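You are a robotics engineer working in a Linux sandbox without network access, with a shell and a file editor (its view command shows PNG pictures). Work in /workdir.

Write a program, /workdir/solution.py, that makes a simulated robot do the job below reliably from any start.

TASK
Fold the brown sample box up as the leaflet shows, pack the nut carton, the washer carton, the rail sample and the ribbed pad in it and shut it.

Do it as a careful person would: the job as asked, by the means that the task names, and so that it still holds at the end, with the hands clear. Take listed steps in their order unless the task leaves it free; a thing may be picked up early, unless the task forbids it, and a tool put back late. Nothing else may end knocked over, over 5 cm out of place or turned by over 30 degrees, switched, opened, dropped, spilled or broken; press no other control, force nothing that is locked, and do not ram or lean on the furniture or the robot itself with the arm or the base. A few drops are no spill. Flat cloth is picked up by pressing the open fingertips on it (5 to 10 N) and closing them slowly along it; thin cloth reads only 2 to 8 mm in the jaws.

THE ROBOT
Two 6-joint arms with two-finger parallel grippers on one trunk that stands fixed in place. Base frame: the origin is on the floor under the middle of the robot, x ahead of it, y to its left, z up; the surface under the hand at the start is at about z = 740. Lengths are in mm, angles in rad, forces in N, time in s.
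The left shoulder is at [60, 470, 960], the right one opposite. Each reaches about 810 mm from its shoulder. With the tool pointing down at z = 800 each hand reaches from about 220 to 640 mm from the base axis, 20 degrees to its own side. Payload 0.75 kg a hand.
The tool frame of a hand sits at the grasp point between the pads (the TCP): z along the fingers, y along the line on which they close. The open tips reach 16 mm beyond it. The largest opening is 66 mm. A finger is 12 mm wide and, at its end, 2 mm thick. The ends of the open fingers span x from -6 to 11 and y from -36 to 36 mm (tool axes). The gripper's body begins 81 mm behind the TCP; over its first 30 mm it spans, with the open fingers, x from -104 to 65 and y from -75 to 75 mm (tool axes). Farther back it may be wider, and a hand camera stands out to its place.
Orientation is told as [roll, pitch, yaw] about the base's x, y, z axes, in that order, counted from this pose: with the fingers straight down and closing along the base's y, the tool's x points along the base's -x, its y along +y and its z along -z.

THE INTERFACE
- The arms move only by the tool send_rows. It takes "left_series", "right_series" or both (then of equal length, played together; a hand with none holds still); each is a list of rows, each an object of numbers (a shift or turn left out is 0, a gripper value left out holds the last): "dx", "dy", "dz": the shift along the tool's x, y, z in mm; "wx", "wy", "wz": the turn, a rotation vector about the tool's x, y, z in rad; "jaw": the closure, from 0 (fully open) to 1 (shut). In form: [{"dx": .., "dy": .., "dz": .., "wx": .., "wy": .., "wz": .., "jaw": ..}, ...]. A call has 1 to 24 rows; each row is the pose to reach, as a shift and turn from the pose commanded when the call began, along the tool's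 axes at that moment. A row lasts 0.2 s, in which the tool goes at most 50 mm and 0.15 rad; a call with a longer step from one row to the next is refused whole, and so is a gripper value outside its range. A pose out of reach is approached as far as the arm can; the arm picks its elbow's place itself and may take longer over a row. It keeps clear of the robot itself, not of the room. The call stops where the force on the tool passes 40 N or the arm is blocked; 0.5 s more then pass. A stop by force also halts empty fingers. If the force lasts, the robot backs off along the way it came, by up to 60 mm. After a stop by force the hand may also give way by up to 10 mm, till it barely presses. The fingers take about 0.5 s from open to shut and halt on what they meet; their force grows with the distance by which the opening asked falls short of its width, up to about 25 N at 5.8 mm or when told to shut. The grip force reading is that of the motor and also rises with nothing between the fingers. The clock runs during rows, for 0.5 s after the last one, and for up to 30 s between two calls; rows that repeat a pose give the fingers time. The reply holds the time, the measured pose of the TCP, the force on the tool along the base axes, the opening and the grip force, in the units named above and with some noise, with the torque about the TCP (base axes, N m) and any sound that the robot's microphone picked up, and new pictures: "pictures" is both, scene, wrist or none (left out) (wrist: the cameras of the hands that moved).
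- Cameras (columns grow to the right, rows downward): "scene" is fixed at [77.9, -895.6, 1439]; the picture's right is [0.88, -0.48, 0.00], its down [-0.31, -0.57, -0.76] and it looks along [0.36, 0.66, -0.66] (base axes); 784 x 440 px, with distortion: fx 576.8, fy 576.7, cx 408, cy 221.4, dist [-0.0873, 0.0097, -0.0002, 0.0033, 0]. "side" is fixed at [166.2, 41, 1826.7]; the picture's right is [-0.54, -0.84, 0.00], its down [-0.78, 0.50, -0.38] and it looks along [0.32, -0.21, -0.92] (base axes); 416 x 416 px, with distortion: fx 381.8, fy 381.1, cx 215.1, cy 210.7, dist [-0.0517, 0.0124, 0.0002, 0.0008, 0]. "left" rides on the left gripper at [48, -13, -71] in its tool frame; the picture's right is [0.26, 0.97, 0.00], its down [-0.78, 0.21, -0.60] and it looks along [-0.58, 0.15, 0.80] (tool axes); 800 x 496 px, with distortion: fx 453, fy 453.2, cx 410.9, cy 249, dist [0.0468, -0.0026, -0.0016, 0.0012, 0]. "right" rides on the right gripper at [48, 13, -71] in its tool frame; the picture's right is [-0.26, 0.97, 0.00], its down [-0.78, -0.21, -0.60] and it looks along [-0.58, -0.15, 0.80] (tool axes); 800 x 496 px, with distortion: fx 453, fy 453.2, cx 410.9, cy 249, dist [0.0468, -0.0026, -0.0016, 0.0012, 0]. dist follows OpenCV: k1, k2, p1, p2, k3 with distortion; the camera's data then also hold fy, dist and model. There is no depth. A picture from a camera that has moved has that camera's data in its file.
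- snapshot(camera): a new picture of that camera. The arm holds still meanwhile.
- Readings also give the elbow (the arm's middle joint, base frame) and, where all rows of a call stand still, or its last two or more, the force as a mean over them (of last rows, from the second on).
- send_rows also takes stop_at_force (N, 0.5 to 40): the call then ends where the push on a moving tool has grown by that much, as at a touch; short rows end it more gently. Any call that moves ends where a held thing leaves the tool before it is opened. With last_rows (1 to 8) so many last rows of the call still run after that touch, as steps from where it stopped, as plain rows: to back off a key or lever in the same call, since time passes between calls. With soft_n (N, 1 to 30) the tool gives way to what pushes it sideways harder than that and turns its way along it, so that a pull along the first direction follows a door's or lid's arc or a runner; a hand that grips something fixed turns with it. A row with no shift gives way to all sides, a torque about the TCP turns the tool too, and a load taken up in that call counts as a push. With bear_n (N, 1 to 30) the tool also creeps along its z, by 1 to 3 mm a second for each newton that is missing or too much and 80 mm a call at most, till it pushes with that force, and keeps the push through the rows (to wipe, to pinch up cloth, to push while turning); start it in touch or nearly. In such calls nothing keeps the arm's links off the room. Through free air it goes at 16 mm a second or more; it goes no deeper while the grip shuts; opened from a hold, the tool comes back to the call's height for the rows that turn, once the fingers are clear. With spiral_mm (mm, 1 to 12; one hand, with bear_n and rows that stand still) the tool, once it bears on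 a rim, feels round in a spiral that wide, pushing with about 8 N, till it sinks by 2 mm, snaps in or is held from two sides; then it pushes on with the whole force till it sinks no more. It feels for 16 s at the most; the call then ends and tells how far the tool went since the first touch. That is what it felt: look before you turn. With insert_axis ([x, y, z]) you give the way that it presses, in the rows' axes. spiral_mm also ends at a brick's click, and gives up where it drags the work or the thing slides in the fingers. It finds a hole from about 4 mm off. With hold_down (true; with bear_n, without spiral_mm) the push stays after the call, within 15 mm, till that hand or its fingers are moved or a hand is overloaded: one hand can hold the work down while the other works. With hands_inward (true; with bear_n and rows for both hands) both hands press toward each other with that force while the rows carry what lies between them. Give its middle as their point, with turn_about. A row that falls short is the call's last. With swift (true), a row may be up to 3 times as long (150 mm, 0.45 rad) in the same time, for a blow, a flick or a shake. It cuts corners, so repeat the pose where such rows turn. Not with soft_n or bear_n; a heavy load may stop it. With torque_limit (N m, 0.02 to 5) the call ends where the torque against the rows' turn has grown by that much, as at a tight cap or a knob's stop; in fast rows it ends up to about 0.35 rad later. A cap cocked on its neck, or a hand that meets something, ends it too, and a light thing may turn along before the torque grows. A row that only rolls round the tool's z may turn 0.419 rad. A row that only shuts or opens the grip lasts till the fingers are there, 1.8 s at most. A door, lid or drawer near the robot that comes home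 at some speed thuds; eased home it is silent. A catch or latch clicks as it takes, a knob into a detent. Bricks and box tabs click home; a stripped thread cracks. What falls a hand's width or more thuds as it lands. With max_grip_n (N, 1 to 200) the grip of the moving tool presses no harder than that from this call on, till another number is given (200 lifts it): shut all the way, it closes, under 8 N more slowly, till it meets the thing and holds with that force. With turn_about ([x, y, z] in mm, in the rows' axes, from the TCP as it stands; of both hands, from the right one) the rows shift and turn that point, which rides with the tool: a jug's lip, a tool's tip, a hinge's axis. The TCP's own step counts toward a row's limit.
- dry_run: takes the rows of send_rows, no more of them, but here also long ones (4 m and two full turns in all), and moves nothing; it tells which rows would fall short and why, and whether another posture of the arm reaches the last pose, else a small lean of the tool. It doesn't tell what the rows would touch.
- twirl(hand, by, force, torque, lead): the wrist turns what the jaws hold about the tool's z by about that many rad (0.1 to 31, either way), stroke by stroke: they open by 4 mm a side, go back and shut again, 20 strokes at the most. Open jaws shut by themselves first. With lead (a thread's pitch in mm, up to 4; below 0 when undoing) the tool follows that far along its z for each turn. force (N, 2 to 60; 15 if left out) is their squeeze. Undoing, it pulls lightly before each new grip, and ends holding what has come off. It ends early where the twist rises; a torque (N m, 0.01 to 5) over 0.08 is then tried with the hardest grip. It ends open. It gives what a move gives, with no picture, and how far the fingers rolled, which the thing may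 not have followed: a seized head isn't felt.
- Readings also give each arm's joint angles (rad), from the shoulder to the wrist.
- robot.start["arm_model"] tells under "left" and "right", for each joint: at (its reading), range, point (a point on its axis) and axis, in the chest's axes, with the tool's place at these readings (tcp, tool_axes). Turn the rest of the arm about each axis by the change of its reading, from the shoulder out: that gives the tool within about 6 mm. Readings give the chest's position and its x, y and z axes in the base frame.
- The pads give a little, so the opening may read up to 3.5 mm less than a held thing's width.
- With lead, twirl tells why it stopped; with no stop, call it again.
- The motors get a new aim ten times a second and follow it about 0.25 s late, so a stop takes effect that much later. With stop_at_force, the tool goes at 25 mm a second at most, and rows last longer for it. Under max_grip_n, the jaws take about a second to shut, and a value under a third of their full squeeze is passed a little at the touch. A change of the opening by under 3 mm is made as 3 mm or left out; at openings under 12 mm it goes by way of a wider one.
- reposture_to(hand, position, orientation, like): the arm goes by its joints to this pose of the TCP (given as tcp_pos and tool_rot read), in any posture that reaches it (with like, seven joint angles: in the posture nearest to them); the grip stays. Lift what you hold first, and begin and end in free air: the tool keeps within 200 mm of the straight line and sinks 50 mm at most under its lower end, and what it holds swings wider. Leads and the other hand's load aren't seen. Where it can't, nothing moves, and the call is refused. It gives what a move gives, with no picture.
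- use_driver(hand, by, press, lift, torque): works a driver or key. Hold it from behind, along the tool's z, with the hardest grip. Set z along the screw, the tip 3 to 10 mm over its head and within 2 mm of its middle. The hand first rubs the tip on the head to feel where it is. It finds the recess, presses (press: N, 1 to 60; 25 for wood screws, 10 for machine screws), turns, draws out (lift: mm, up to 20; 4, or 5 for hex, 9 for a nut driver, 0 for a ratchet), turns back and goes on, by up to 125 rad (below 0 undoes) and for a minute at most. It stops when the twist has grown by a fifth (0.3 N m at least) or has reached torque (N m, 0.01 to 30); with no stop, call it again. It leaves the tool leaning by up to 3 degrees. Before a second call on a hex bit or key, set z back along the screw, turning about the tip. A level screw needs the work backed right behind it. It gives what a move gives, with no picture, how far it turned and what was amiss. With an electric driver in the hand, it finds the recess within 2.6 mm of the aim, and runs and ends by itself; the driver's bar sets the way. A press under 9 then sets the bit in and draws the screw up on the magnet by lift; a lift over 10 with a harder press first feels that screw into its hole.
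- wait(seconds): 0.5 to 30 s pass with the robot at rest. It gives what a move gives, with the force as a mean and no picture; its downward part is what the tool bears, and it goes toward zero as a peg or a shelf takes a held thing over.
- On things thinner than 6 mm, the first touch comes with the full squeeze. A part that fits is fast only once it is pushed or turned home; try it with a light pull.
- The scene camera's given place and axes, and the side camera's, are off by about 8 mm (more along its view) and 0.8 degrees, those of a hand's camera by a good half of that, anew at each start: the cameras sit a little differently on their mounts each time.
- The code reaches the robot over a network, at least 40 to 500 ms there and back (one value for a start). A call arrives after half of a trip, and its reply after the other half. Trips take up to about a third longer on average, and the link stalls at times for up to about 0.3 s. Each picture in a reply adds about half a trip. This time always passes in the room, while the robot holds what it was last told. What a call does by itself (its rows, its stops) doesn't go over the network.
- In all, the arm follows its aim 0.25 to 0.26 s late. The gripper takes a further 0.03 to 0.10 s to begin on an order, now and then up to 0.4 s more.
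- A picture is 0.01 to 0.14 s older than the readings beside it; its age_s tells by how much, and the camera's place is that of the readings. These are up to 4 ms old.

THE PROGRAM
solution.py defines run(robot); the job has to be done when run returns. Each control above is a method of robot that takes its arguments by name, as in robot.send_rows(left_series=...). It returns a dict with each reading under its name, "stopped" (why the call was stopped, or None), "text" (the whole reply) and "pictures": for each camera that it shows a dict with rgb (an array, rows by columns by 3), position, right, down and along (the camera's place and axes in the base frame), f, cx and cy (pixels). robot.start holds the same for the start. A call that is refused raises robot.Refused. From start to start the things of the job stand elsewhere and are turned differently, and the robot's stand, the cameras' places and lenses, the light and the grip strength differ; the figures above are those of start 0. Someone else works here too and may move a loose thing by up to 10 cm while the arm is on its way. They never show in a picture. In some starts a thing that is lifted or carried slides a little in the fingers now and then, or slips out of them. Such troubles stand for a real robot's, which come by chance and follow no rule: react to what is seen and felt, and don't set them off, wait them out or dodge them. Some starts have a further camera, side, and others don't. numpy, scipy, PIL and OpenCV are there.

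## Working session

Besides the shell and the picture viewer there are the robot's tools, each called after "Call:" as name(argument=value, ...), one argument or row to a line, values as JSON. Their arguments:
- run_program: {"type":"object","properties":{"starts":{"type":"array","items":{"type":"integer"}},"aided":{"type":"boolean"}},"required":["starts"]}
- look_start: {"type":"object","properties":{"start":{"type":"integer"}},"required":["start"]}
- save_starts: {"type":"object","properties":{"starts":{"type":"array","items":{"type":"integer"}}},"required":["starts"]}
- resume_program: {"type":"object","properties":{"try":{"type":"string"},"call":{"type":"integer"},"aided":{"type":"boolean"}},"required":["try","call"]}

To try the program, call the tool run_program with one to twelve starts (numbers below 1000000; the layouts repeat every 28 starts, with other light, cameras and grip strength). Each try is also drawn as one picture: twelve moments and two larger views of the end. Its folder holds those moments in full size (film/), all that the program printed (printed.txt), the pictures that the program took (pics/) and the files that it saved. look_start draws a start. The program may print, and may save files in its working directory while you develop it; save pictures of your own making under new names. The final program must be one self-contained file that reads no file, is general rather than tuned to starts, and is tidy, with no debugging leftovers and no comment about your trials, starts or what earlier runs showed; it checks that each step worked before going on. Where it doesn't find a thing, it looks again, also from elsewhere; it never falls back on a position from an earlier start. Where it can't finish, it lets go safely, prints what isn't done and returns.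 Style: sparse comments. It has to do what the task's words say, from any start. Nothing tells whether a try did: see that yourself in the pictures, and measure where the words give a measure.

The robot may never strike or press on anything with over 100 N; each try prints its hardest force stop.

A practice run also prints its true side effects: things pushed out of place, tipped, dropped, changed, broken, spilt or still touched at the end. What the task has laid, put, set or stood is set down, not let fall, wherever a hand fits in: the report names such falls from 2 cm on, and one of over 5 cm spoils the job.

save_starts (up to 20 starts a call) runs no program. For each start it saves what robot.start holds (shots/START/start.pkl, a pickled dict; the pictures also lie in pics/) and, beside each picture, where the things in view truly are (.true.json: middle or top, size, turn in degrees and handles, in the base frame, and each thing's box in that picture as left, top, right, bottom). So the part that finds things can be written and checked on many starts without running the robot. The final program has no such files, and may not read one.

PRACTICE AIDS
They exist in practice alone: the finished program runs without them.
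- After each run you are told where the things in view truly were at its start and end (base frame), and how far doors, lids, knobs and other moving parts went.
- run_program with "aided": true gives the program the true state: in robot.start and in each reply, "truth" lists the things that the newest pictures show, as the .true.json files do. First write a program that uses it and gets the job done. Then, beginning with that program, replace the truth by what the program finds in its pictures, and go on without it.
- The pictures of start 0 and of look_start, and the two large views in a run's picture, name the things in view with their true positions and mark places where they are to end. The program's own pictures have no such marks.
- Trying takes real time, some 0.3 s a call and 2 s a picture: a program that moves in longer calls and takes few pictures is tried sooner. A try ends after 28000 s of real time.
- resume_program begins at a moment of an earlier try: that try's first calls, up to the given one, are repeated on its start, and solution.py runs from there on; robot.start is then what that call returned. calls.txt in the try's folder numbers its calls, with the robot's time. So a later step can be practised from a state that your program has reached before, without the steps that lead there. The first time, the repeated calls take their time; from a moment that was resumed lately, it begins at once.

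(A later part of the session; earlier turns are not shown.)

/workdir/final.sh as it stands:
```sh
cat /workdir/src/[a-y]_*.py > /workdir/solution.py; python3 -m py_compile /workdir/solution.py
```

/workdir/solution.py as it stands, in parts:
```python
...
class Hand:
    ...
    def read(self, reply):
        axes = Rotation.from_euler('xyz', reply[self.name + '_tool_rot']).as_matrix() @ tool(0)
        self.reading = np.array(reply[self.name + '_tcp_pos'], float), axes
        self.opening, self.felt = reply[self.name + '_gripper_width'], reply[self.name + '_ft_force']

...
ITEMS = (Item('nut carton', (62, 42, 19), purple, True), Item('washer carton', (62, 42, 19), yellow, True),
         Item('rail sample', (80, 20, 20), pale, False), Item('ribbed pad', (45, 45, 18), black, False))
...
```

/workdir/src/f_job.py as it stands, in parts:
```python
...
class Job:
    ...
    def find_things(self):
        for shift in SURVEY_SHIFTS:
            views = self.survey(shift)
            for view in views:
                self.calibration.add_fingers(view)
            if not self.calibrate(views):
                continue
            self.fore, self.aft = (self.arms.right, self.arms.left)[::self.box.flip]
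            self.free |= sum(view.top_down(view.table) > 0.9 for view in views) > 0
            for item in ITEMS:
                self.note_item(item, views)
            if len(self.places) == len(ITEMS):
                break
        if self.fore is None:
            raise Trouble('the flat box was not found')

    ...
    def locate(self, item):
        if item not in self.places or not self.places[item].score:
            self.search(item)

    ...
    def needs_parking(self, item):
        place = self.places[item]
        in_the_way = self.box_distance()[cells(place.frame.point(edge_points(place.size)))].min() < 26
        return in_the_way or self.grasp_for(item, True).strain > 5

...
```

Call:
resume_program(
  try="083_start259",
  call=48,
  aided=true,
)

```text
start 259: the program ran to its end; ended at 91 s after 1 calls; force stops 0; side effects: none; picture: runs/085_start259/film.png
truly, at the start (base frame, mm): brown sample box middle [346.0, -161.0, 741.0], turned 0.0 degrees; nut carton middle [545.0, 228.0, 749.0], turned -160.0 degrees; brown sample box inside top [346.0, -159.0, 743.0], turned 0.0 degrees; washer carton middle [404.0, 347.0, 749.0], turned -89.0 degrees; rail sample middle [376.0, -385.0, 750.0], turned -83.0 degrees; ribbed pad middle [545.0, -321.0, 749.0], turned -179.0 degrees; brown sample box lid middle [347.0, 35.0, 741.0], turned to 0.0 degrees (shut 90.0, open 0.0); brown sample box lid flap middle [347.0, 126.0, 741.0], turned to 0.0 degrees (shut 90.0, open 0.0); brown sample box right front ear middle [466.0, -264.0, 741.0], turned to -0.0 degrees (shut 90.0, open 0.0); brown sample box inner wall middle [346.0, -316.0, 741.0], turned to 0.0 degrees (shut 90.0, open 0.0); brown sample box right lid wing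 middle [457.0, 38.0, 741.0], turned to 0.0 degrees (shut 90.0, open 0.0); brown sample box left lid wing middle [237.0, 39.0, 741.0], turned to 0.0 degrees (shut 90.0, open 0.0); brown sample box wall top middle [346.0, -289.0, 741.0], turned to -0.0 degrees (shut 90.0, open 0.0); brown sample box front wall middle [346.0, -262.0, 741.0], turned to -0.0 degrees (shut 90.0, open 0.0); brown sample box back wall middle [346.0, -60.0, 741.0], turned to -0.0 degrees (shut 90.0, open 0.0); brown sample box right side middle [467.0, -161.0, 741.0], turned to 0.0 degrees (shut 90.0, open 0.0)
truly, at the end (base frame, mm): brown sample box middle [346.0, -161.0, 741.0], turned 0.0 degrees; nut carton middle [590.0, 278.0, 749.0], turned -160.0 degrees; brown sample box inside top [346.0, -159.0, 743.0], turned 0.0 degrees; washer carton middle [404.0, 347.0, 749.0], turned -89.0 degrees; rail sample middle [403.0, -428.0, 750.0], turned -43.0 degrees; ribbed pad middle [545.0, -321.0, 749.0], turned -179.0 degrees; brown sample box inner wall middle [346.0, -316.0, 741.0], turned to 0.0 degrees (shut 90.0, open 0.0); brown sample box wall top middle [346.0, -289.0, 741.0], turned to -0.0 degrees (shut 90.0, open 0.0); brown sample box front wall middle [346.0, -262.0, 741.0], turned to -0.0 degrees (shut 90.0, open 0.0); brown sample box right front ear middle [466.0, -264.0, 741.0], turned to -0.0 degrees (shut 90.0, open 0.0); brown sample box left front ear middle [225.0, -263.0, 741.0], turned to -0.0 degrees (shut 90.0, open 0.0); brown sample box right side middle [467.0, -161.0, 741.0], turned to 0.0 degrees (shut 90.0, open 0.0); pipe saddle middle [495.0, 445.0, 755.0], turned -90.0 degrees; brown sample box left side middle [225.0, -160.0, 741.0], turned to 0.0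 degrees (shut 90.0, open 0.0); post cap middle [420.0, 445.0, 750.0], turned -90.0 degrees; brown sample box lid flap middle [347.0, 126.0, 741.0], turned to 0.0 degrees (shut 90.0, open 0.0)
truly, parts that move: brown sample box lid turns from 90 (shut) to 0 (open) degrees: 0 at the start, 0 to 0 on the way, 0 at the end; brown sample box lid flap turns from 90 (shut) to 0 (open) degrees: 0 at the start, 0 to 0 on the way, 0 at the end; brown sample box right front ear turns from 90 (shut) to 0 (open) degrees: -0 at the start, -0 to -0 on the way, -0 at the end; brown sample box inner wall turns from 90 (shut) to 0 (open) degrees: 0 at the start, 0 to 0 on the way, 0 at the end; brown sample box right lid wing turns from 90 (shut) to 0 (open) degrees: 0 at the start, 0 to 0 on the way, 0 at the end; brown sample box left lid wing turns from 90 (shut) to 0 (open) degrees: 0 at the start, 0 to 0 on the way, 0 at the end; brown sample box wall top turns from 90 (shut) to 0 (open) degrees: -0 at the start, -0 to -0 on the way, -0 at the end; brown sample box front wall turns from 90 (shut) to 0 (open) degrees: -0 at the start, -0 to -0 on the way, -0 at the end
{'right_tcp_pos': [372.4, -383.1, 763.1], 'right_tool_rot': [0.04, -0.077, 1.658], 'right_ft_force': [-2.4, 0.2, 2.5], 'right_mean force': [-0.81, -0.61, 2.48], 'right_torque': [0.02, -0.26, -0.06], 'right_gripper_width': 10.1, 'right_grip_force': 0.1, 'right_elbow': [225.2, -433.2, 1215.1]}
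[{'name': 'rail sample', 'centre': [403.0, -428.0, 750.0], 'size': [80.0, 20.0, 20.0], 'yaw': -43.0, 'tilt': 90, 'foot_top_z': [740.0, 760.0]}]
```

```bash
cd /workdir; sh final.sh; cmp solution.py solution_28of28.py.bak && echo restored; ls -d runs/085*; ls runs/085*/pics | tail -4
```

```text
restored
runs/085_start259
065_right.json
065_right.png
```

```bash
cd /workdir; python3 - <<'E'
p = 'src/f_job.py'
s = open(p).read()
old = """        for item in ITEMS:
            if item in self.places and self.needs_parking(item):
"""
new = """        for item in ITEMS:
            if item in self.fallen:
                self.locate(item)
            if item in self.places and self.needs_parking(item):
"""
assert s.count(old) == 1
open(p, 'w').write(s.replace(old, new))
E
sh final.sh; diff solution.py solution_28of28.py.bak
```

```text
1211,1212d1210
<             if item in self.fallen:
<                 self.locate(item)
```

Call:
run_program(
  starts=[259,253,254],
)

```text
start 259: the program ran to its end; ended at 1137 s after 459 calls; force stops 0; side effects: none; picture: runs/086_start259/film.png
truly, at the start (base frame, mm): brown sample box middle [346.0, -161.0, 741.0], turned 0.0 degrees; nut carton middle [545.0, 228.0, 749.0], turned -160.0 degrees; brown sample box inside top [346.0, -159.0, 743.0], turned 0.0 degrees; washer carton middle [404.0, 347.0, 749.0], turned -89.0 degrees; rail sample middle [376.0, -385.0, 750.0], turned -83.0 degrees; ribbed pad middle [545.0, -321.0, 749.0], turned -179.0 degrees; brown sample box lid middle [347.0, 35.0, 741.0], turned to 0.0 degrees (shut 90.0, open 0.0); brown sample box lid flap middle [347.0, 126.0, 741.0], turned to 0.0 degrees (shut 90.0, open 0.0); brown sample box right front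 ear middle [466.0, -264.0, 741.0], turned to -0.0 degrees (shut 90.0, open 0.0); brown sample box inner wall middle [346.0, -316.0, 741.0], turned to 0.0 degrees (shut 90.0, open 0.0); brown sample box right lid wing middle [457.0, 38.0, 741.0], turned to 0.0 degrees (shut 90.0, open 0.0); brown sample box left lid wing middle [237.0, 39.0, 741.0], turned to 0.0 degrees (shut 90.0, open 0.0); brown sample box wall top middle [346.0, -289.0, 741.0], turned to -0.0 degrees (shut 90.0, open 0.0); brown sample box front wall middle [346.0, -262.0, 741.0], turned to -0.0 degrees (shut 90.0, open 0.0); brown sample box back wall middle [346.0, -60.0, 741.0], turned to -0.0 degrees (shut 90.0, open 0.0); brown sample box right side middle [467.0, -161.0, 741.0], turned to 0.0 degrees (shut 90.0, open 0.0)
truly, at the end (base frame, mm): brown sample box middle [405.0, -50.0, 741.0], turned -11.0 degrees; nut carton middle [463.0, -34.0, 752.0], turned 85.0 degrees; brown sample box inside top [406.0, -48.0, 743.0], turned -11.0 degrees; washer carton middle [369.0, -3.0, 752.0], turned -101.0 degrees; rail sample middle [412.0, -32.0, 753.0], turned -100.0 degrees; ribbed pad middle [355.0, -78.0, 752.0], turned -101.0 degrees; brown sample box wall top middle [391.0, -122.0, 790.0], turned to 82.4 degrees (shut 90.0, open 0.0); brown sample box front wall middle [391.0, -125.0, 766.0], turned to 89.5 degrees (shut 90.0, open 0.0); brown sample box inner wall middle [392.0, -118.0, 767.0], turned to 97.5 degrees (shut 90.0, open 0.0); brown sample box lid flap middle [393.0, -114.0, 765.0], turned to 84.1 degrees (shut 90.0, open 0.0); brown sample box left front ear middle [325.0, -109.0, 766.0], turned to 89.6 degrees (shut 90.0, open 0.0); brown sample box right front ear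 middle [457.0, -135.0, 766.0], turned to 89.6 degrees (shut 90.0, open 0.0); brown sample box back wall middle [420.0, 27.0, 766.0], turned to 87.5 degrees (shut 90.0, open 0.0); brown sample box lid middle [407.0, -43.0, 787.0], turned to 94.6 degrees (shut 90.0, open 0.0); brown sample box left back ear middle [351.0, 36.0, 766.0], turned to 89.4 degrees (shut 90.0, open 0.0); brown sample box right back ear middle [488.0, 9.0, 766.0], turned to 89.4 degrees (shut 90.0, open 0.0)
truly, parts that move: brown sample box lid turns from 90 (shut) to 0 (open) degrees: 0 at the start, -0.2 to 94.6 on the way, 94.6 at the end; brown sample box lid flap turns from 90 (shut) to 0 (open) degrees: 0 at the start, 0 to 108 on the way, 84.1 at the end; brown sample box right front ear turns from 90 (shut) to 0 (open) degrees: -0 at the start, -18.7 to 142.2 on the way, 89.6 at the end; brown sample box inner wall turns from 90 (shut) to 0 (open) degrees: 0 at the start, 0 to 109.5 on the way, 97.5 at the end; brown sample box right lid wing turns from 90 (shut) to 0 (open) degrees: 0 at the start, 0 to 157.4 on the way, 92.9 at the end; brown sample box left lid wing turns from 90 (shut) to 0 (open) degrees: 0 at the start, 0 to 158.1 on the way, 93.7 at the end; brown sample box wall top turns from 90 (shut) to 0 (open) degrees: -0 at the start, -0.1 to 99 on the way, 82.4 at the end; brown sample box front wall turns from 90 (shut) to 0 (open) degrees: -0 at the start, -0 to 90.7 on the way, 89.5 at the end
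slide the flat box within reach: stopped in row 4 (right hand): the held thing left the tool; the commanded pose is now the measured one
The box is folded, packed and shut.

start 253: the program ran to its end; ended at 1171 s after 439 calls; force stops 0; side effects: none; picture: runs/086_start253/film.png
truly, at the start (base frame, mm): brown sample box middle [460.0, -121.0, 741.0], turned 16.0 degrees; nut carton middle [544.0, 323.0, 749.0], turned 15.0 degrees; brown sample box inside top [459.0, -120.0, 743.0], turned 16.0 degrees; washer carton middle [658.0, 238.0, 749.0], turned 27.0 degrees; rail sample middle [714.0, -398.0, 750.0], turned 98.0 degrees; ribbed pad middle [451.0, -405.0, 749.0], turned 95.0 degrees; brown sample box left front ear middle [373.0, -254.0, 741.0], turned to -0.0 degrees (shut 90.0, open 0.0); brown sample box left side middle [344.0, -155.0, 741.0], turned to 0.0 degrees (shut 90.0, open 0.0); brown sample box lid flap middle [379.0, 154.0, 741.0], turned to 0.0 degrees (shut 90.0, open 0.0); brown sample box lid middle [405.0, 67.0, 741.0], turned to 0.0 degrees (shut 90.0, open 0.0); brown sample box left lid wing middle [298.0, 39.0, 741.0], turned to 0.0 degrees (shut 90.0, open 0.0); brown sample box front wall middle [488.0, -218.0, 741.0], turned to -0.0 degrees (shut 90.0, open 0.0); brown sample box wall top middle [496.0, -244.0, 741.0], turned to -0.0 degrees (shut 90.0, open 0.0); brown sample box inner wall middle [504.0, -270.0, 741.0], turned to 0.0 degrees (shut 90.0, open 0.0); brown sample box left back ear middle [316.0, -59.0, 741.0], turned to 0.0 degrees (shut 90.0, open 0.0); brown sample box back wall middle [431.0, -25.0, 741.0], turned to -0.0 degrees (shut 90.0, open 0.0)
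truly, at the end (base frame, mm): brown sample box middle [412.0, -45.0, 741.0], turned -10.0 degrees; nut carton middle [461.0, -37.0, 752.0], turned -96.0 degrees; brown sample box inside top [413.0, -43.0, 743.0], turned -10.0 degrees; washer carton middle [372.0, -6.0, 752.0], turned -101.0 degrees; rail sample middle [414.0, -28.0, 753.0], turned -99.0 degrees; ribbed pad middle [363.0, -74.0, 752.0], turned 170.0 degrees; brown sample box wall top middle [400.0, -117.0, 790.0], turned to 80.0 degrees (shut 90.0, open 0.0); brown sample box front wall middle [399.0, -120.0, 766.0], turned to 89.5 degrees (shut 90.0, open 0.0); brown sample box inner wall middle [400.0, -113.0, 767.0], turned to 99.2 degrees (shut 90.0, open 0.0); brown sample box lid flap middle [401.0, -109.0, 765.0], turned to 85.6 degrees (shut 90.0, open 0.0); brown sample box left front ear middle [333.0, -106.0, 766.0], turned to 89.6 degrees (shut 90.0, open 0.0); brown sample box right front ear middle [466.0, -128.0, 766.0], turned to 89.6 degrees (shut 90.0, open 0.0); brown sample box back wall middle [425.0, 32.0, 766.0], turned to 88.0 degrees (shut 90.0, open 0.0); brown sample box lid middle [413.0, -38.0, 787.0], turned to 94.0 degrees (shut 90.0, open 0.0); brown sample box left back ear middle [356.0, 40.0, 766.0], turned to 89.4 degrees (shut 90.0, open 0.0); brown sample box right back ear middle [493.0, 16.0, 766.0], turned to 90.3 degrees (shut 90.0, open 0.0)
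truly, parts that move: brown sample box left front ear turns from 90 (shut) to 0 (open) degrees: -0 at the start, -27.8 to 153.5 on the way, 89.6 at the end; brown sample box left side turns from 90 (shut) to 0 (open) degrees: 0 at the start, 0 to 146.1 on the way, 89.2 at the end; brown sample box lid flap turns from 90 (shut) to 0 (open) degrees: 0 at the start, 0 to 114.8 on the way, 85.6 at the end; brown sample box lid turns from 90 (shut) to 0 (open) degrees: 0 at the start, -0.2 to 94 on the way, 94 at the end; brown sample box left lid wing turns from 90 (shut) to 0 (open) degrees: 0 at the start, 0 to 166.5 on the way, 98.9 at the end; brown sample box front wall turns from 90 (shut) to 0 (open) degrees: -0 at the start, -0 to 91.2 on the way, 89.5 at the end; brown sample box wall top turns from 90 (shut) to 0 (open) degrees: -0 at the start, -0.1 to 98.2 on the way, 80 at the end; brown sample box inner wall turns from 90 (shut) to 0 (open) degrees: 0 at the start, 0 to 110.1 on the way, 99.2 at the end
The box is folded, packed and shut.

start 254: the program ran to its end; ended at 986 s after 411 calls; force stops 0; side effects: none; picture: runs/086_start254/film.png
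truly, at the start (base frame, mm): brown sample box middle [441.0, -92.0, 741.0], turned 28.0 degrees; nut carton middle [297.0, 236.0, 749.0], turned -78.0 degrees; brown sample box inside top [440.0, -91.0, 743.0], turned 28.0 degrees; washer carton middle [601.0, 251.0, 749.0], turned 160.0 degrees; rail sample middle [302.0, -297.0, 750.0], turned 138.0 degrees; ribbed pad middle [562.0, -405.0, 749.0], turned -59.0 degrees; brown sample box left front ear middle [383.0, -239.0, 741.0], turned to -0.0 degrees (shut 90.0, open 0.0); brown sample box left side middle [334.0, -149.0, 741.0], turned to 0.0 degrees (shut 90.0, open 0.0); brown sample box left lid wing middle [249.0, 31.0, 741.0], turned to 0.0 degrees (shut 90.0, open 0.0); brown sample box front wall middle [488.0, -181.0, 741.0], turned to -0.0 degrees (shut 90.0, open 0.0); brown sample box lid middle [348.0, 81.0, 741.0], turned to 0.0 degrees (shut 90.0, open 0.0); brown sample box lid flap middle [305.0, 161.0, 741.0], turned to 0.0 degrees (shut 90.0, open 0.0); brown sample box wall top middle [501.0, -205.0, 741.0], turned to -0.0 degrees (shut 90.0, open 0.0); brown sample box left back ear middle [287.0, -61.0, 741.0], turned to 0.0 degrees (shut 90.0, open 0.0); brown sample box inner wall middle [514.0, -229.0, 741.0], turned to 0.0 degrees (shut 90.0, open 0.0); brown sample box back wall middle [393.0, -3.0, 741.0], turned to -0.0 degrees (shut 90.0, open 0.0)
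truly, at the end (base frame, mm): brown sample box middle [413.0, -50.0, 741.0], turned -10.0 degrees; nut carton middle [461.0, -43.0, 752.0], turned -98.0 degrees; brown sample box inside top [413.0, -49.0, 743.0], turned -10.0 degrees; washer carton middle [374.0, -15.0, 752.0], turned 80.0 degrees; rail sample middle [419.0, -36.0, 753.0], turned -100.0 degrees; ribbed pad middle [363.0, -81.0, 752.0], turned -10.0 degrees; brown sample box wall top middle [400.0, -123.0, 790.0], turned to 82.1 degrees (shut 90.0, open 0.0); brown sample box front wall middle [399.0, -126.0, 766.0], turned to 89.5 degrees (shut 90.0, open 0.0); brown sample box inner wall middle [400.0, -119.0, 767.0], turned to 98.4 degrees (shut 90.0, open 0.0); brown sample box lid flap middle [401.0, -115.0, 765.0], turned to 83.5 degrees (shut 90.0, open 0.0); brown sample box left front ear middle [333.0, -111.0, 766.0], turned to 89.6 degrees (shut 90.0, open 0.0); brown sample box right front ear middle [466.0, -134.0, 766.0], turned to 89.6 degrees (shut 90.0, open 0.0); brown sample box lid middle [414.0, -43.0, 787.0], turned to 94.6 degrees (shut 90.0, open 0.0); brown sample box back wall middle [426.0, 26.0, 766.0], turned to 87.5 degrees (shut 90.0, open 0.0); brown sample box left back ear middle [357.0, 34.0, 766.0], turned to 89.4 degrees (shut 90.0, open 0.0); brown sample box right back ear middle [494.0, 10.0, 766.0], turned to 89.4 degrees (shut 90.0, open 0.0)
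truly, parts that move: brown sample box left front ear turns from 90 (shut) to 0 (open) degrees: -0 at the start, -27.9 to 150.4 on the way, 89.6 at the end; brown sample box left side turns from 90 (shut) to 0 (open) degrees: 0 at the start, 0 to 146.5 on the way, 89.6 at the end; brown sample box left lid wing turns from 90 (shut) to 0 (open) degrees: 0 at the start, 0 to 159.2 on the way, 94.1 at the end; brown sample box front wall turns from 90 (shut) to 0 (open) degrees: -0 at the start, -0 to 91.3 on the way, 89.5 at the end; brown sample box lid turns from 90 (shut) to 0 (open) degrees: 0 at the start, -0.3 to 94.6 on the way, 94.6 at the end; brown sample box lid flap turns from 90 (shut) to 0 (open) degrees: 0 at the start, 0 to 113.3 on the way, 83.5 at the end; brown sample box wall top turns from 90 (shut) to 0 (open) degrees: -0 at the start, -0.1 to 98.9 on the way, 82.1 at the end; brown sample box left back ear turns from 90 (shut) to 0 (open) degrees: 0 at the start, -27.9 to 148.1 on the way, 89.4 at the end
The box is folded, packed and shut.
```

Call:
run_program(
  starts=[286,287,291,301,308,319,327,337,4021,77777],
)

```text
start 286: the program ran to its end; ended at 957 s after 422 calls; force stops 0; side effects: none; picture: runs/087_start286/film.png
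truly, at the start (base frame, mm): brown sample box middle [395.0, 54.0, 741.0], turned -161.0 degrees; nut carton middle [394.0, 311.0, 749.0], turned -55.0 degrees; brown sample box inside top [396.0, 52.0, 743.0], turned -161.0 degrees; washer carton middle [544.0, 268.0, 749.0], turned -78.0 degrees; rail sample middle [280.0, -317.0, 750.0], turned -109.0 degrees; ribbed pad middle [676.0, -353.0, 749.0], turned -127.0 degrees; brown sample box front wall middle [363.0, 149.0, 741.0], turned to -0.0 degrees (shut 90.0, open 0.0); brown sample box wall top middle [354.0, 175.0, 741.0], turned to -0.0 degrees (shut 90.0, open 0.0); brown sample box inner wall middle [345.0, 200.0, 741.0], turned to 0.0 degrees (shut 90.0, open 0.0); brown sample box left front ear middle [476.0, 189.0, 741.0], turned to -0.0 degrees (shut 90.0, open 0.0); brown sample box right lid wing middle [355.0, -171.0, 741.0], turned to 0.0 degrees (shut 90.0, open 0.0); brown sample box left side middle [509.0, 92.0, 741.0], turned to 0.0 degrees (shut 90.0, open 0.0); brown sample box lid middle [458.0, -132.0, 741.0], turned to 0.0 degrees (shut 90.0, open 0.0); brown sample box right front ear middle [248.0, 112.0, 741.0], turned to -0.0 degrees (shut 90.0, open 0.0); brown sample box lid flap middle [488.0, -218.0, 741.0], turned to 0.0 degrees (shut 90.0, open 0.0); brown sample box right back ear middle [313.0, -80.0, 741.0], turned to 0.0 degrees (shut 90.0, open 0.0)
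truly, at the end (base frame, mm): brown sample box middle [409.0, 43.0, 741.0], turned -168.0 degrees; nut carton middle [453.0, 61.0, 752.0], turned -79.0 degrees; brown sample box inside top [409.0, 42.0, 743.0], turned -168.0 degrees; rail sample middle [409.0, 56.0, 753.0], turned -80.0 degrees; ribbed pad middle [378.0, -8.0, 752.0], turned -79.0 degrees; brown sample box wall top middle [394.0, 115.0, 790.0], turned to 79.8 degrees (shut 90.0, open 0.0); brown sample box front wall middle [393.0, 119.0, 766.0], turned to 89.5 degrees (shut 90.0, open 0.0); brown sample box inner wall middle [395.0, 112.0, 767.0], turned to 99.2 degrees (shut 90.0, open 0.0); brown sample box lid flap middle [396.0, 107.0, 765.0], turned to 85.5 degrees (shut 90.0, open 0.0); brown sample box right front ear middle [328.0, 102.0, 766.0], turned to 89.6 degrees (shut 90.0, open 0.0); brown sample box left front ear middle [460.0, 129.0, 766.0], turned to 89.6 degrees (shut 90.0, open 0.0); brown sample box back wall middle [425.0, -33.0, 766.0], turned to 87.7 degrees (shut 90.0, open 0.0); brown sample box lid middle [410.0, 37.0, 787.0], turned to 94.2 degrees (shut 90.0, open 0.0); brown sample box right back ear middle [356.0, -43.0, 766.0], turned to 89.4 degrees (shut 90.0, open 0.0); brown sample box left back ear middle [492.0, -14.0, 766.0], turned to 89.9 degrees (shut 90.0, open 0.0); brown sample box right lid wing middle [321.0, 21.0, 769.0], turned to 94.9 degrees (shut 90.0, open 0.0)
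truly, parts that move: brown sample box front wall turns from 90 (shut) to 0 (open) degrees: -0 at the start, -0 to 90.9 on the way, 89.5 at the end; brown sample box wall top turns from 90 (shut) to 0 (open) degrees: -0 at the start, -0.1 to 98.2 on the way, 79.8 at the end; brown sample box inner wall turns from 90 (shut) to 0 (open) degrees: 0 at the start, 0 to 109.9 on the way, 99.2 at the end; brown sample box left front ear turns from 90 (shut) to 0 (open) degrees: -0 at the start, -18.4 to 141.1 on the way, 89.6 at the end; brown sample box right lid wing turns from 90 (shut) to 0 (open) degrees: 0 at the start, 0 to 161.2 on the way, 94.9 at the end; brown sample box left side turns from 90 (shut) to 0 (open) degrees: 0 at the start, 0 to 142.7 on the way, 89.6 at the end; brown sample box lid turns from 90 (shut) to 0 (open) degrees: 0 at the start, -0.5 to 94.2 on the way, 94.2 at the end; brown sample box right front ear turns from 90 (shut) to 0 (open) degrees: -0 at the start, -26.7 to 149.7 on the way, 89.6 at the end
The box is folded, packed and shut.

start 287: the program ran to its end; ended at 1051 s after 434 calls; force stops 0; side effects: none; picture: runs/087_start287/film.png
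truly, at the start (base frame, mm): brown sample box middle [346.0, -161.0, 741.0], turned 0.0 degrees; nut carton middle [545.0, 228.0, 749.0], turned -160.0 degrees; brown sample box inside top [346.0, -159.0, 743.0], turned 0.0 degrees; washer carton middle [404.0, 347.0, 749.0], turned -89.0 degrees; rail sample middle [376.0, -385.0, 750.0], turned -83.0 degrees; ribbed pad middle [545.0, -321.0, 749.0], turned -179.0 degrees; brown sample box lid middle [347.0, 35.0, 741.0], turned to 0.0 degrees (shut 90.0, open 0.0); brown sample box lid flap middle [347.0, 126.0, 741.0], turned to 0.0 degrees (shut 90.0, open 0.0); brown sample box back wall middle [346.0, -60.0, 741.0], turned to -0.0 degrees (shut 90.0, open 0.0); brown sample box right lid wing middle [457.0, 38.0, 741.0], turned to 0.0 degrees (shut 90.0, open 0.0); brown sample box left lid wing middle [237.0, 39.0, 741.0], turned to 0.0 degrees (shut 90.0, open 0.0); brown sample box right back ear middle [467.0, -61.0, 741.0], turned to 0.0 degrees (shut 90.0, open 0.0); brown sample box left back ear middle [226.0, -60.0, 741.0], turned to 0.0 degrees (shut 90.0, open 0.0); brown sample box inner wall middle [346.0, -316.0, 741.0], turned to 0.0 degrees (shut 90.0, open 0.0); brown sample box right front ear middle [466.0, -264.0, 741.0], turned to -0.0 degrees (shut 90.0, open 0.0); brown sample box wall top middle [346.0, -289.0, 741.0], turned to -0.0 degrees (shut 90.0, open 0.0)
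truly, at the end (base frame, mm): brown sample box middle [403.0, -47.0, 741.0], turned -10.0 degrees; nut carton middle [453.0, -41.0, 752.0], turned 83.0 degrees; washer carton middle [367.0, -9.0, 752.0], turned -100.0 degrees; rail sample middle [410.0, -30.0, 753.0], turned -100.0 degrees; ribbed pad middle [355.0, -70.0, 752.0], turned -100.0 degrees; brown sample box wall top middle [391.0, -120.0, 790.0], turned to 80.9 degrees (shut 90.0, open 0.0); brown sample box front wall middle [390.0, -123.0, 766.0], turned to 89.5 degrees (shut 90.0, open 0.0); brown sample box inner wall middle [392.0, -116.0, 767.0], turned to 98.2 degrees (shut 90.0, open 0.0); brown sample box left front ear middle [324.0, -108.0, 766.0], turned to 89.6 degrees (shut 90.0, open 0.0); brown sample box lid flap middle [392.0, -111.0, 763.0], turned to 84.8 degrees (shut 90.0, open 0.0); brown sample box right front ear middle [457.0, -131.0, 766.0], turned to 89.6 degrees (shut 90.0, open 0.0); brown sample box back wall middle [416.0, 29.0, 766.0], turned to 87.7 degrees (shut 90.0, open 0.0); brown sample box lid middle [404.0, -40.0, 786.0], turned to 94.9 degrees (shut 90.0, open 0.0); brown sample box left back ear middle [347.0, 37.0, 766.0], turned to 89.4 degrees (shut 90.0, open 0.0); brown sample box right back ear middle [484.0, 14.0, 766.0], turned to 89.8 degrees (shut 90.0, open 0.0); brown sample box left lid wing middle [314.0, -27.0, 768.0], turned to 93.9 degrees (shut 90.0, open 0.0)
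truly, parts that move: brown sample box lid turns from 90 (shut) to 0 (open) degrees: 0 at the start, -0.1 to 94.9 on the way, 94.9 at the end; brown sample box lid flap turns from 90 (shut) to 0 (open) degrees: 0 at the start, 0 to 114.2 on the way, 84.8 at the end; brown sample box back wall turns from 90 (shut) to 0 (open) degrees: -0 at the start, -0.1 to 90.5 on the way, 87.7 at the end; brown sample box right lid wing turns from 90 (shut) to 0 (open) degrees: 0 at the start, 0 to 150.7 on the way, 88.8 at the end; brown sample box left lid wing turns from 90 (shut) to 0 (open) degrees: 0 at the start, 0 to 158.6 on the way, 93.9 at the end; brown sample box right back ear turns from 90 (shut) to 0 (open) degrees: 0 at the start, -19.7 to 153.1 on the way, 89.8 at the end; brown sample box left back ear turns from 90 (shut) to 0 (open) degrees: 0 at the start, -26.1 to 148.2 on the way, 89.4 at the end; brown sample box inner wall turns from 90 (shut) to 0 (open) degrees: 0 at the start, 0 to 109.6 on the way, 98.2 at the end
pack the rail sample: stopped in row 4 (right hand): the held thing left the tool; the commanded pose is now the measured one
The box is folded, packed and shut.

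start 291: the program ran to its end; ended at 1079 s after 469 calls; force stops 0; side effects: none; picture: runs/087_start291/film.png
truly, at the start (base frame, mm): brown sample box middle [428.0, -189.0, 741.0], turned -17.0 degrees; nut carton middle [355.0, 132.0, 749.0], turned -8.0 degrees; brown sample box inside top [429.0, -187.0, 743.0], turned -17.0 degrees; washer carton middle [482.0, 213.0, 749.0], turned -132.0 degrees; rail sample middle [307.0, -397.0, 750.0], turned -124.0 degrees; ribbed pad middle [760.0, -336.0, 749.0], turned -153.0 degrees; brown sample box left lid wing middle [381.0, 34.0, 741.0], turned to 0.0 degrees (shut 90.0, open 0.0); brown sample box left back ear middle [342.0, -58.0, 741.0], turned to 0.0 degrees (shut 90.0, open 0.0); brown sample box lid middle [485.0, -1.0, 741.0], turned to 0.0 degrees (shut 90.0, open 0.0); brown sample box lid flap middle [512.0, 86.0, 741.0], turned to 0.0 degrees (shut 90.0, open 0.0); brown sample box back wall middle [458.0, -92.0, 741.0], turned to -0.0 degrees (shut 90.0, open 0.0); brown sample box inner wall middle [383.0, -337.0, 741.0], turned to 0.0 degrees (shut 90.0, open 0.0); brown sample box wall top middle [391.0, -311.0, 741.0], turned to -0.0 degrees (shut 90.0, open 0.0); brown sample box front wall middle [399.0, -285.0, 741.0], turned to -0.0 degrees (shut 90.0, open 0.0); brown sample box left side middle [313.0, -154.0, 741.0], turned to 0.0 degrees (shut 90.0, open 0.0); brown sample box right front ear middle [514.0, -322.0, 741.0], turned to -0.0 degrees (shut 90.0, open 0.0)
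truly, at the end (base frame, mm): brown sample box middle [407.0, -51.0, 741.0], turned -10.0 degrees; nut carton middle [453.0, -45.0, 752.0], turned -97.0 degrees; brown sample box inside top [407.0, -49.0, 743.0], turned -10.0 degrees; washer carton middle [368.0, -14.0, 752.0], turned -101.0 degrees; rail sample middle [410.0, -30.0, 753.0], turned -101.0 degrees; ribbed pad middle [357.0, -79.0, 752.0], turned -100.0 degrees; brown sample box wall top middle [394.0, -123.0, 790.0], turned to 80.1 degrees (shut 90.0, open 0.0); brown sample box front wall middle [394.0, -127.0, 766.0], turned to 89.5 degrees (shut 90.0, open 0.0); brown sample box inner wall middle [395.0, -120.0, 767.0], turned to 99.1 degrees (shut 90.0, open 0.0); brown sample box lid flap middle [396.0, -115.0, 765.0], turned to 85.0 degrees (shut 90.0, open 0.0); brown sample box left front ear middle [328.0, -112.0, 766.0], turned to 89.6 degrees (shut 90.0, open 0.0); brown sample box right front ear middle [461.0, -135.0, 766.0], turned to 89.6 degrees (shut 90.0, open 0.0); brown sample box back wall middle [420.0, 26.0, 766.0], turned to 87.5 degrees (shut 90.0, open 0.0); brown sample box lid middle [408.0, -44.0, 787.0], turned to 94.4 degrees (shut 90.0, open 0.0); brown sample box left back ear middle [351.0, 33.0, 766.0], turned to 89.4 degrees (shut 90.0, open 0.0); brown sample box right back ear middle [488.0, 10.0, 766.0], turned to 89.7 degrees (shut 90.0, open 0.0)
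truly, parts that move: brown sample box left lid wing turns from 90 (shut) to 0 (open) degrees: 0 at the start, 0 to 163.5 on the way, 96.6 at the end; brown sample box left back ear turns from 90 (shut) to 0 (open) degrees: 0 at the start, -24.9 to 149.3 on the way, 89.4 at the end; brown sample box lid turns from 90 (shut) to 0 (open) degrees: 0 at the start, -0.2 to 94.4 on the way, 94.4 at the end; brown sample box lid flap turns from 90 (shut) to 0 (open) degrees: 0 at the start, 0 to 114.4 on the way, 85 at the end; brown sample box back wall turns from 90 (shut) to 0 (open) degrees: -0 at the start, -0.1 to 90.5 on the way, 87.5 at the end; brown sample box inner wall turns from 90 (shut) to 0 (open) degrees: 0 at the start, 0 to 109.4 on the way, 99.1 at the end; brown sample box wall top turns from 90 (shut) to 0 (open) degrees: -0 at the start, -0.2 to 98.5 on the way, 80.1 at the end; brown sample box front wall turns from 90 (shut) to 0 (open) degrees: -0 at the start, -0.2 to 90.7 on the way, 89.5 at the end
The box is folded, packed and shut.

start 301: the program ran to its end; ended at 929 s after 429 calls; force stops 0; side effects: none; picture: runs/087_start301/film.png
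truly, at the start (base frame, mm): brown sample box middle [354.0, -187.0, 741.0], turned 38.0 degrees; nut carton middle [587.0, 223.0, 749.0], turned -123.0 degrees; brown sample box inside top [353.0, -186.0, 743.0], turned 38.0 degrees; washer carton middle [471.0, 313.0, 749.0], turned -172.0 degrees; rail sample middle [333.0, -471.0, 750.0], turned -50.0 degrees; ribbed pad middle [516.0, -478.0, 749.0], turned 118.0 degrees; brown sample box right lid wing middle [320.0, 38.0, 741.0], turned to 0.0 degrees (shut 90.0, open 0.0); brown sample box right back ear middle [388.0, -35.0, 741.0], turned to 0.0 degrees (shut 90.0, open 0.0); brown sample box lid middle [234.0, -32.0, 741.0], turned to -0.0 degrees (shut 90.0, open 0.0); brown sample box back wall middle [292.0, -108.0, 741.0], turned to -0.0 degrees (shut 90.0, open 0.0); brown sample box left front ear middle [321.0, -342.0, 741.0], turned to -0.0 degrees (shut 90.0, open 0.0); brown sample box lid flap middle [179.0, 40.0, 741.0], turned to 0.0 degrees (shut 90.0, open 0.0); brown sample box right side middle [449.0, -114.0, 741.0], turned to 0.0 degrees (shut 90.0, open 0.0); brown sample box front wall middle [415.0, -267.0, 741.0], turned to -0.0 degrees (shut 90.0, open 0.0); brown sample box left side middle [258.0, -261.0, 741.0], turned to 0.0 degrees (shut 90.0, open 0.0); brown sample box wall top middle [432.0, -289.0, 741.0], turned to -0.0 degrees (shut 90.0, open 0.0)
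truly, at the end (base frame, mm): brown sample box middle [412.0, -47.0, 741.0], turned -9.0 degrees; nut carton middle [459.0, -37.0, 752.0], turned -98.0 degrees; washer carton middle [372.0, -14.0, 752.0], turned 81.0 degrees; rail sample middle [417.0, -28.0, 753.0], turned 82.0 degrees; ribbed pad middle [365.0, -79.0, 752.0], turned 171.0 degrees; brown sample box wall top middle [400.0, -119.0, 790.0], turned to 80.1 degrees (shut 90.0, open 0.0); brown sample box front wall middle [399.0, -123.0, 766.0], turned to 89.5 degrees (shut 90.0, open 0.0); brown sample box inner wall middle [401.0, -116.0, 767.0], turned to 98.9 degrees (shut 90.0, open 0.0); brown sample box lid flap middle [401.0, -112.0, 765.0], turned to 86.1 degrees (shut 90.0, open 0.0); brown sample box left front ear middle [333.0, -109.0, 766.0], turned to 89.6 degrees (shut 90.0, open 0.0); brown sample box right front ear middle [467.0, -130.0, 766.0], turned to 89.6 degrees (shut 90.0, open 0.0); pipe saddle middle [495.0, 395.0, 755.0], turned -90.0 degrees; post cap middle [420.0, 395.0, 750.0], turned -90.0 degrees; brown sample box lid middle [413.0, -40.0, 787.0], turned to 93.7 degrees (shut 90.0, open 0.0); brown sample box back wall middle [424.0, 30.0, 766.0], turned to 88.2 degrees (shut 90.0, open 0.0); brown sample box left back ear middle [354.0, 37.0, 766.0], turned to 89.5 degrees (shut 90.0, open 0.0)
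truly, parts that move: brown sample box right lid wing turns from 90 (shut) to 0 (open) degrees: 0 at the start, -0.1 to 157.1 on the way, 92.4 at the end; brown sample box right back ear turns from 90 (shut) to 0 (open) degrees: 0 at the start, -17.2 to 154 on the way, 91.1 at the end; brown sample box lid turns from 90 (shut) to 0 (open) degrees: -0 at the start, -0.2 to 93.7 on the way, 93.7 at the end; brown sample box back wall turns from 90 (shut) to 0 (open) degrees: -0 at the start, -0.1 to 90.5 on the way, 88.2 at the end; brown sample box left front ear turns from 90 (shut) to 0 (open) degrees: -0 at the start, -27.9 to 150.5 on the way, 89.6 at the end; brown sample box lid flap turns from 90 (shut) to 0 (open) degrees: 0 at the start, 0 to 116.3 on the way, 86.1 at the end; brown sample box right side turns from 90 (shut) to 0 (open) degrees: 0 at the start, 0 to 142.3 on the way, 89.5 at the end; brown sample box front wall turns from 90 (shut) to 0 (open) degrees: -0 at the start, -0 to 91 on the way, 89.5 at the end
The box is folded, packed and shut.

start 308: the program ran to its end; ended at 1050 s after 429 calls; force stops 0; side effects: none; picture: runs/087_start308/film.png
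truly, at the start (base frame, mm): brown sample box middle [525.0, -217.0, 741.0], turned 9.0 degrees; nut carton middle [461.0, 194.0, 749.0], turned -152.0 degrees; brown sample box inside top [525.0, -215.0, 743.0], turned 9.0 degrees; washer carton middle [630.0, 160.0, 749.0], turned -177.0 degrees; rail sample middle [594.0, -459.0, 750.0], turned -110.0 degrees; ribbed pad middle [308.0, -489.0, 749.0], turned 8.0 degrees; brown sample box left front ear middle [421.0, -336.0, 741.0], turned to -0.0 degrees (shut 90.0, open 0.0); brown sample box wall top middle [544.0, -343.0, 741.0], turned to -0.0 degrees (shut 90.0, open 0.0); brown sample box inner wall middle [548.0, -370.0, 741.0], turned to 0.0 degrees (shut 90.0, open 0.0); brown sample box front wall middle [540.0, -316.0, 741.0], turned to -0.0 degrees (shut 90.0, open 0.0); brown sample box left side middle [406.0, -235.0, 741.0], turned to 0.0 degrees (shut 90.0, open 0.0); brown sample box right front ear middle [659.0, -300.0, 741.0], turned to -0.0 degrees (shut 90.0, open 0.0); brown sample box left lid wing middle [386.0, -36.0, 741.0], turned to 0.0 degrees (shut 90.0, open 0.0); brown sample box right side middle [644.0, -199.0, 741.0], turned to 0.0 degrees (shut 90.0, open 0.0); brown sample box left back ear middle [391.0, -135.0, 741.0], turned to 0.0 degrees (shut 90.0, open 0.0); brown sample box back wall middle [510.0, -117.0, 741.0], turned to -0.0 degrees (shut 90.0, open 0.0)
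truly, at the end (base frame, mm): brown sample box middle [413.0, -39.0, 741.0], turned -9.0 degrees; nut carton middle [464.0, -31.0, 752.0], turned 84.0 degrees; brown sample box inside top [413.0, -38.0, 743.0], turned -9.0 degrees; washer carton middle [375.0, -1.0, 752.0], turned 81.0 degrees; ribbed pad middle [363.0, -70.0, 752.0], turned 171.0 degrees; brown sample box wall top middle [401.0, -112.0, 790.0], turned to 81.4 degrees (shut 90.0, open 0.0); brown sample box front wall middle [401.0, -115.0, 766.0], turned to 89.5 degrees (shut 90.0, open 0.0); brown sample box inner wall middle [402.0, -109.0, 767.0], turned to 98.7 degrees (shut 90.0, open 0.0); brown sample box lid flap middle [402.0, -104.0, 764.0], turned to 83.6 degrees (shut 90.0, open 0.0); brown sample box left front ear middle [335.0, -101.0, 766.0], turned to 89.6 degrees (shut 90.0, open 0.0); brown sample box right front ear middle [468.0, -122.0, 766.0], turned to 89.6 degrees (shut 90.0, open 0.0); brown sample box back wall middle [425.0, 37.0, 766.0], turned to 87.6 degrees (shut 90.0, open 0.0); post cap middle [520.0, 395.0, 750.0], turned -90.0 degrees; locking pin middle [418.0, 405.0, 755.0], turned -90.0 degrees; brown sample box lid middle [414.0, -32.0, 786.0], turned to 94.9 degrees (shut 90.0, open 0.0); brown sample box left back ear middle [355.0, 44.0, 766.0], turned to 89.4 degrees (shut 90.0, open 0.0)
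truly, parts that move: brown sample box left front ear turns from 90 (shut) to 0 (open) degrees: -0 at the start, -27.6 to 153.3 on the way, 89.6 at the end; brown sample box wall top turns from 90 (shut) to 0 (open) degrees: -0 at the start, -0.1 to 98.7 on the way, 81.4 at the end; brown sample box inner wall turns from 90 (shut) to 0 (open) degrees: 0 at the start, 0 to 109.8 on the way, 98.7 at the end; brown sample box front wall turns from 90 (shut) to 0 (open) degrees: -0 at the start, -0 to 91 on the way, 89.5 at the end; brown sample box left side turns from 90 (shut) to 0 (open) degrees: 0 at the start, 0 to 146 on the way, 89.3 at the end; brown sample box right front ear turns from 90 (shut) to 0 (open) degrees: -0 at the start, -18.2 to 143.8 on the way, 89.6 at the end; brown sample box left lid wing turns from 90 (shut) to 0 (open) degrees: 0 at the start, 0 to 162.7 on the way, 96.1 at the end; brown sample box right side turns from 90 (shut) to 0 (open) degrees: 0 at the start, 0 to 142.7 on the way, 89.6 at the end
The box is folded, packed and shut.

start 319: the program ran to its end; ended at 1030 s after 494 calls; force stops 0; side effects: none; picture: runs/087_start319/film.png
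truly, at the start (base frame, mm): brown sample box middle [428.0, -189.0, 741.0], turned -17.0 degrees; nut carton middle [355.0, 132.0, 749.0], turned -8.0 degrees; brown sample box inside top [429.0, -187.0, 743.0], turned -17.0 degrees; washer carton middle [482.0, 213.0, 749.0], turned -132.0 degrees; rail sample middle [307.0, -397.0, 750.0], turned -124.0 degrees; ribbed pad middle [760.0, -336.0, 749.0], turned -153.0 degrees; brown sample box left lid wing middle [381.0, 34.0, 741.0], turned to 0.0 degrees (shut 90.0, open 0.0); brown sample box wall top middle [391.0, -311.0, 741.0], turned to -0.0 degrees (shut 90.0, open 0.0); brown sample box inner wall middle [383.0, -337.0, 741.0], turned to 0.0 degrees (shut 90.0, open 0.0); brown sample box front wall middle [399.0, -285.0, 741.0], turned to -0.0 degrees (shut 90.0, open 0.0); brown sample box right front ear middle [514.0, -322.0, 741.0], turned to -0.0 degrees (shut 90.0, open 0.0); brown sample box left back ear middle [342.0, -58.0, 741.0], turned to 0.0 degrees (shut 90.0, open 0.0); brown sample box right side middle [544.0, -224.0, 741.0], turned to 0.0 degrees (shut 90.0, open 0.0); brown sample box lid middle [485.0, -1.0, 741.0], turned to 0.0 degrees (shut 90.0, open 0.0); brown sample box lid flap middle [512.0, 86.0, 741.0], turned to 0.0 degrees (shut 90.0, open 0.0); brown sample box left front ear middle [283.0, -252.0, 741.0], turned to -0.0 degrees (shut 90.0, open 0.0)
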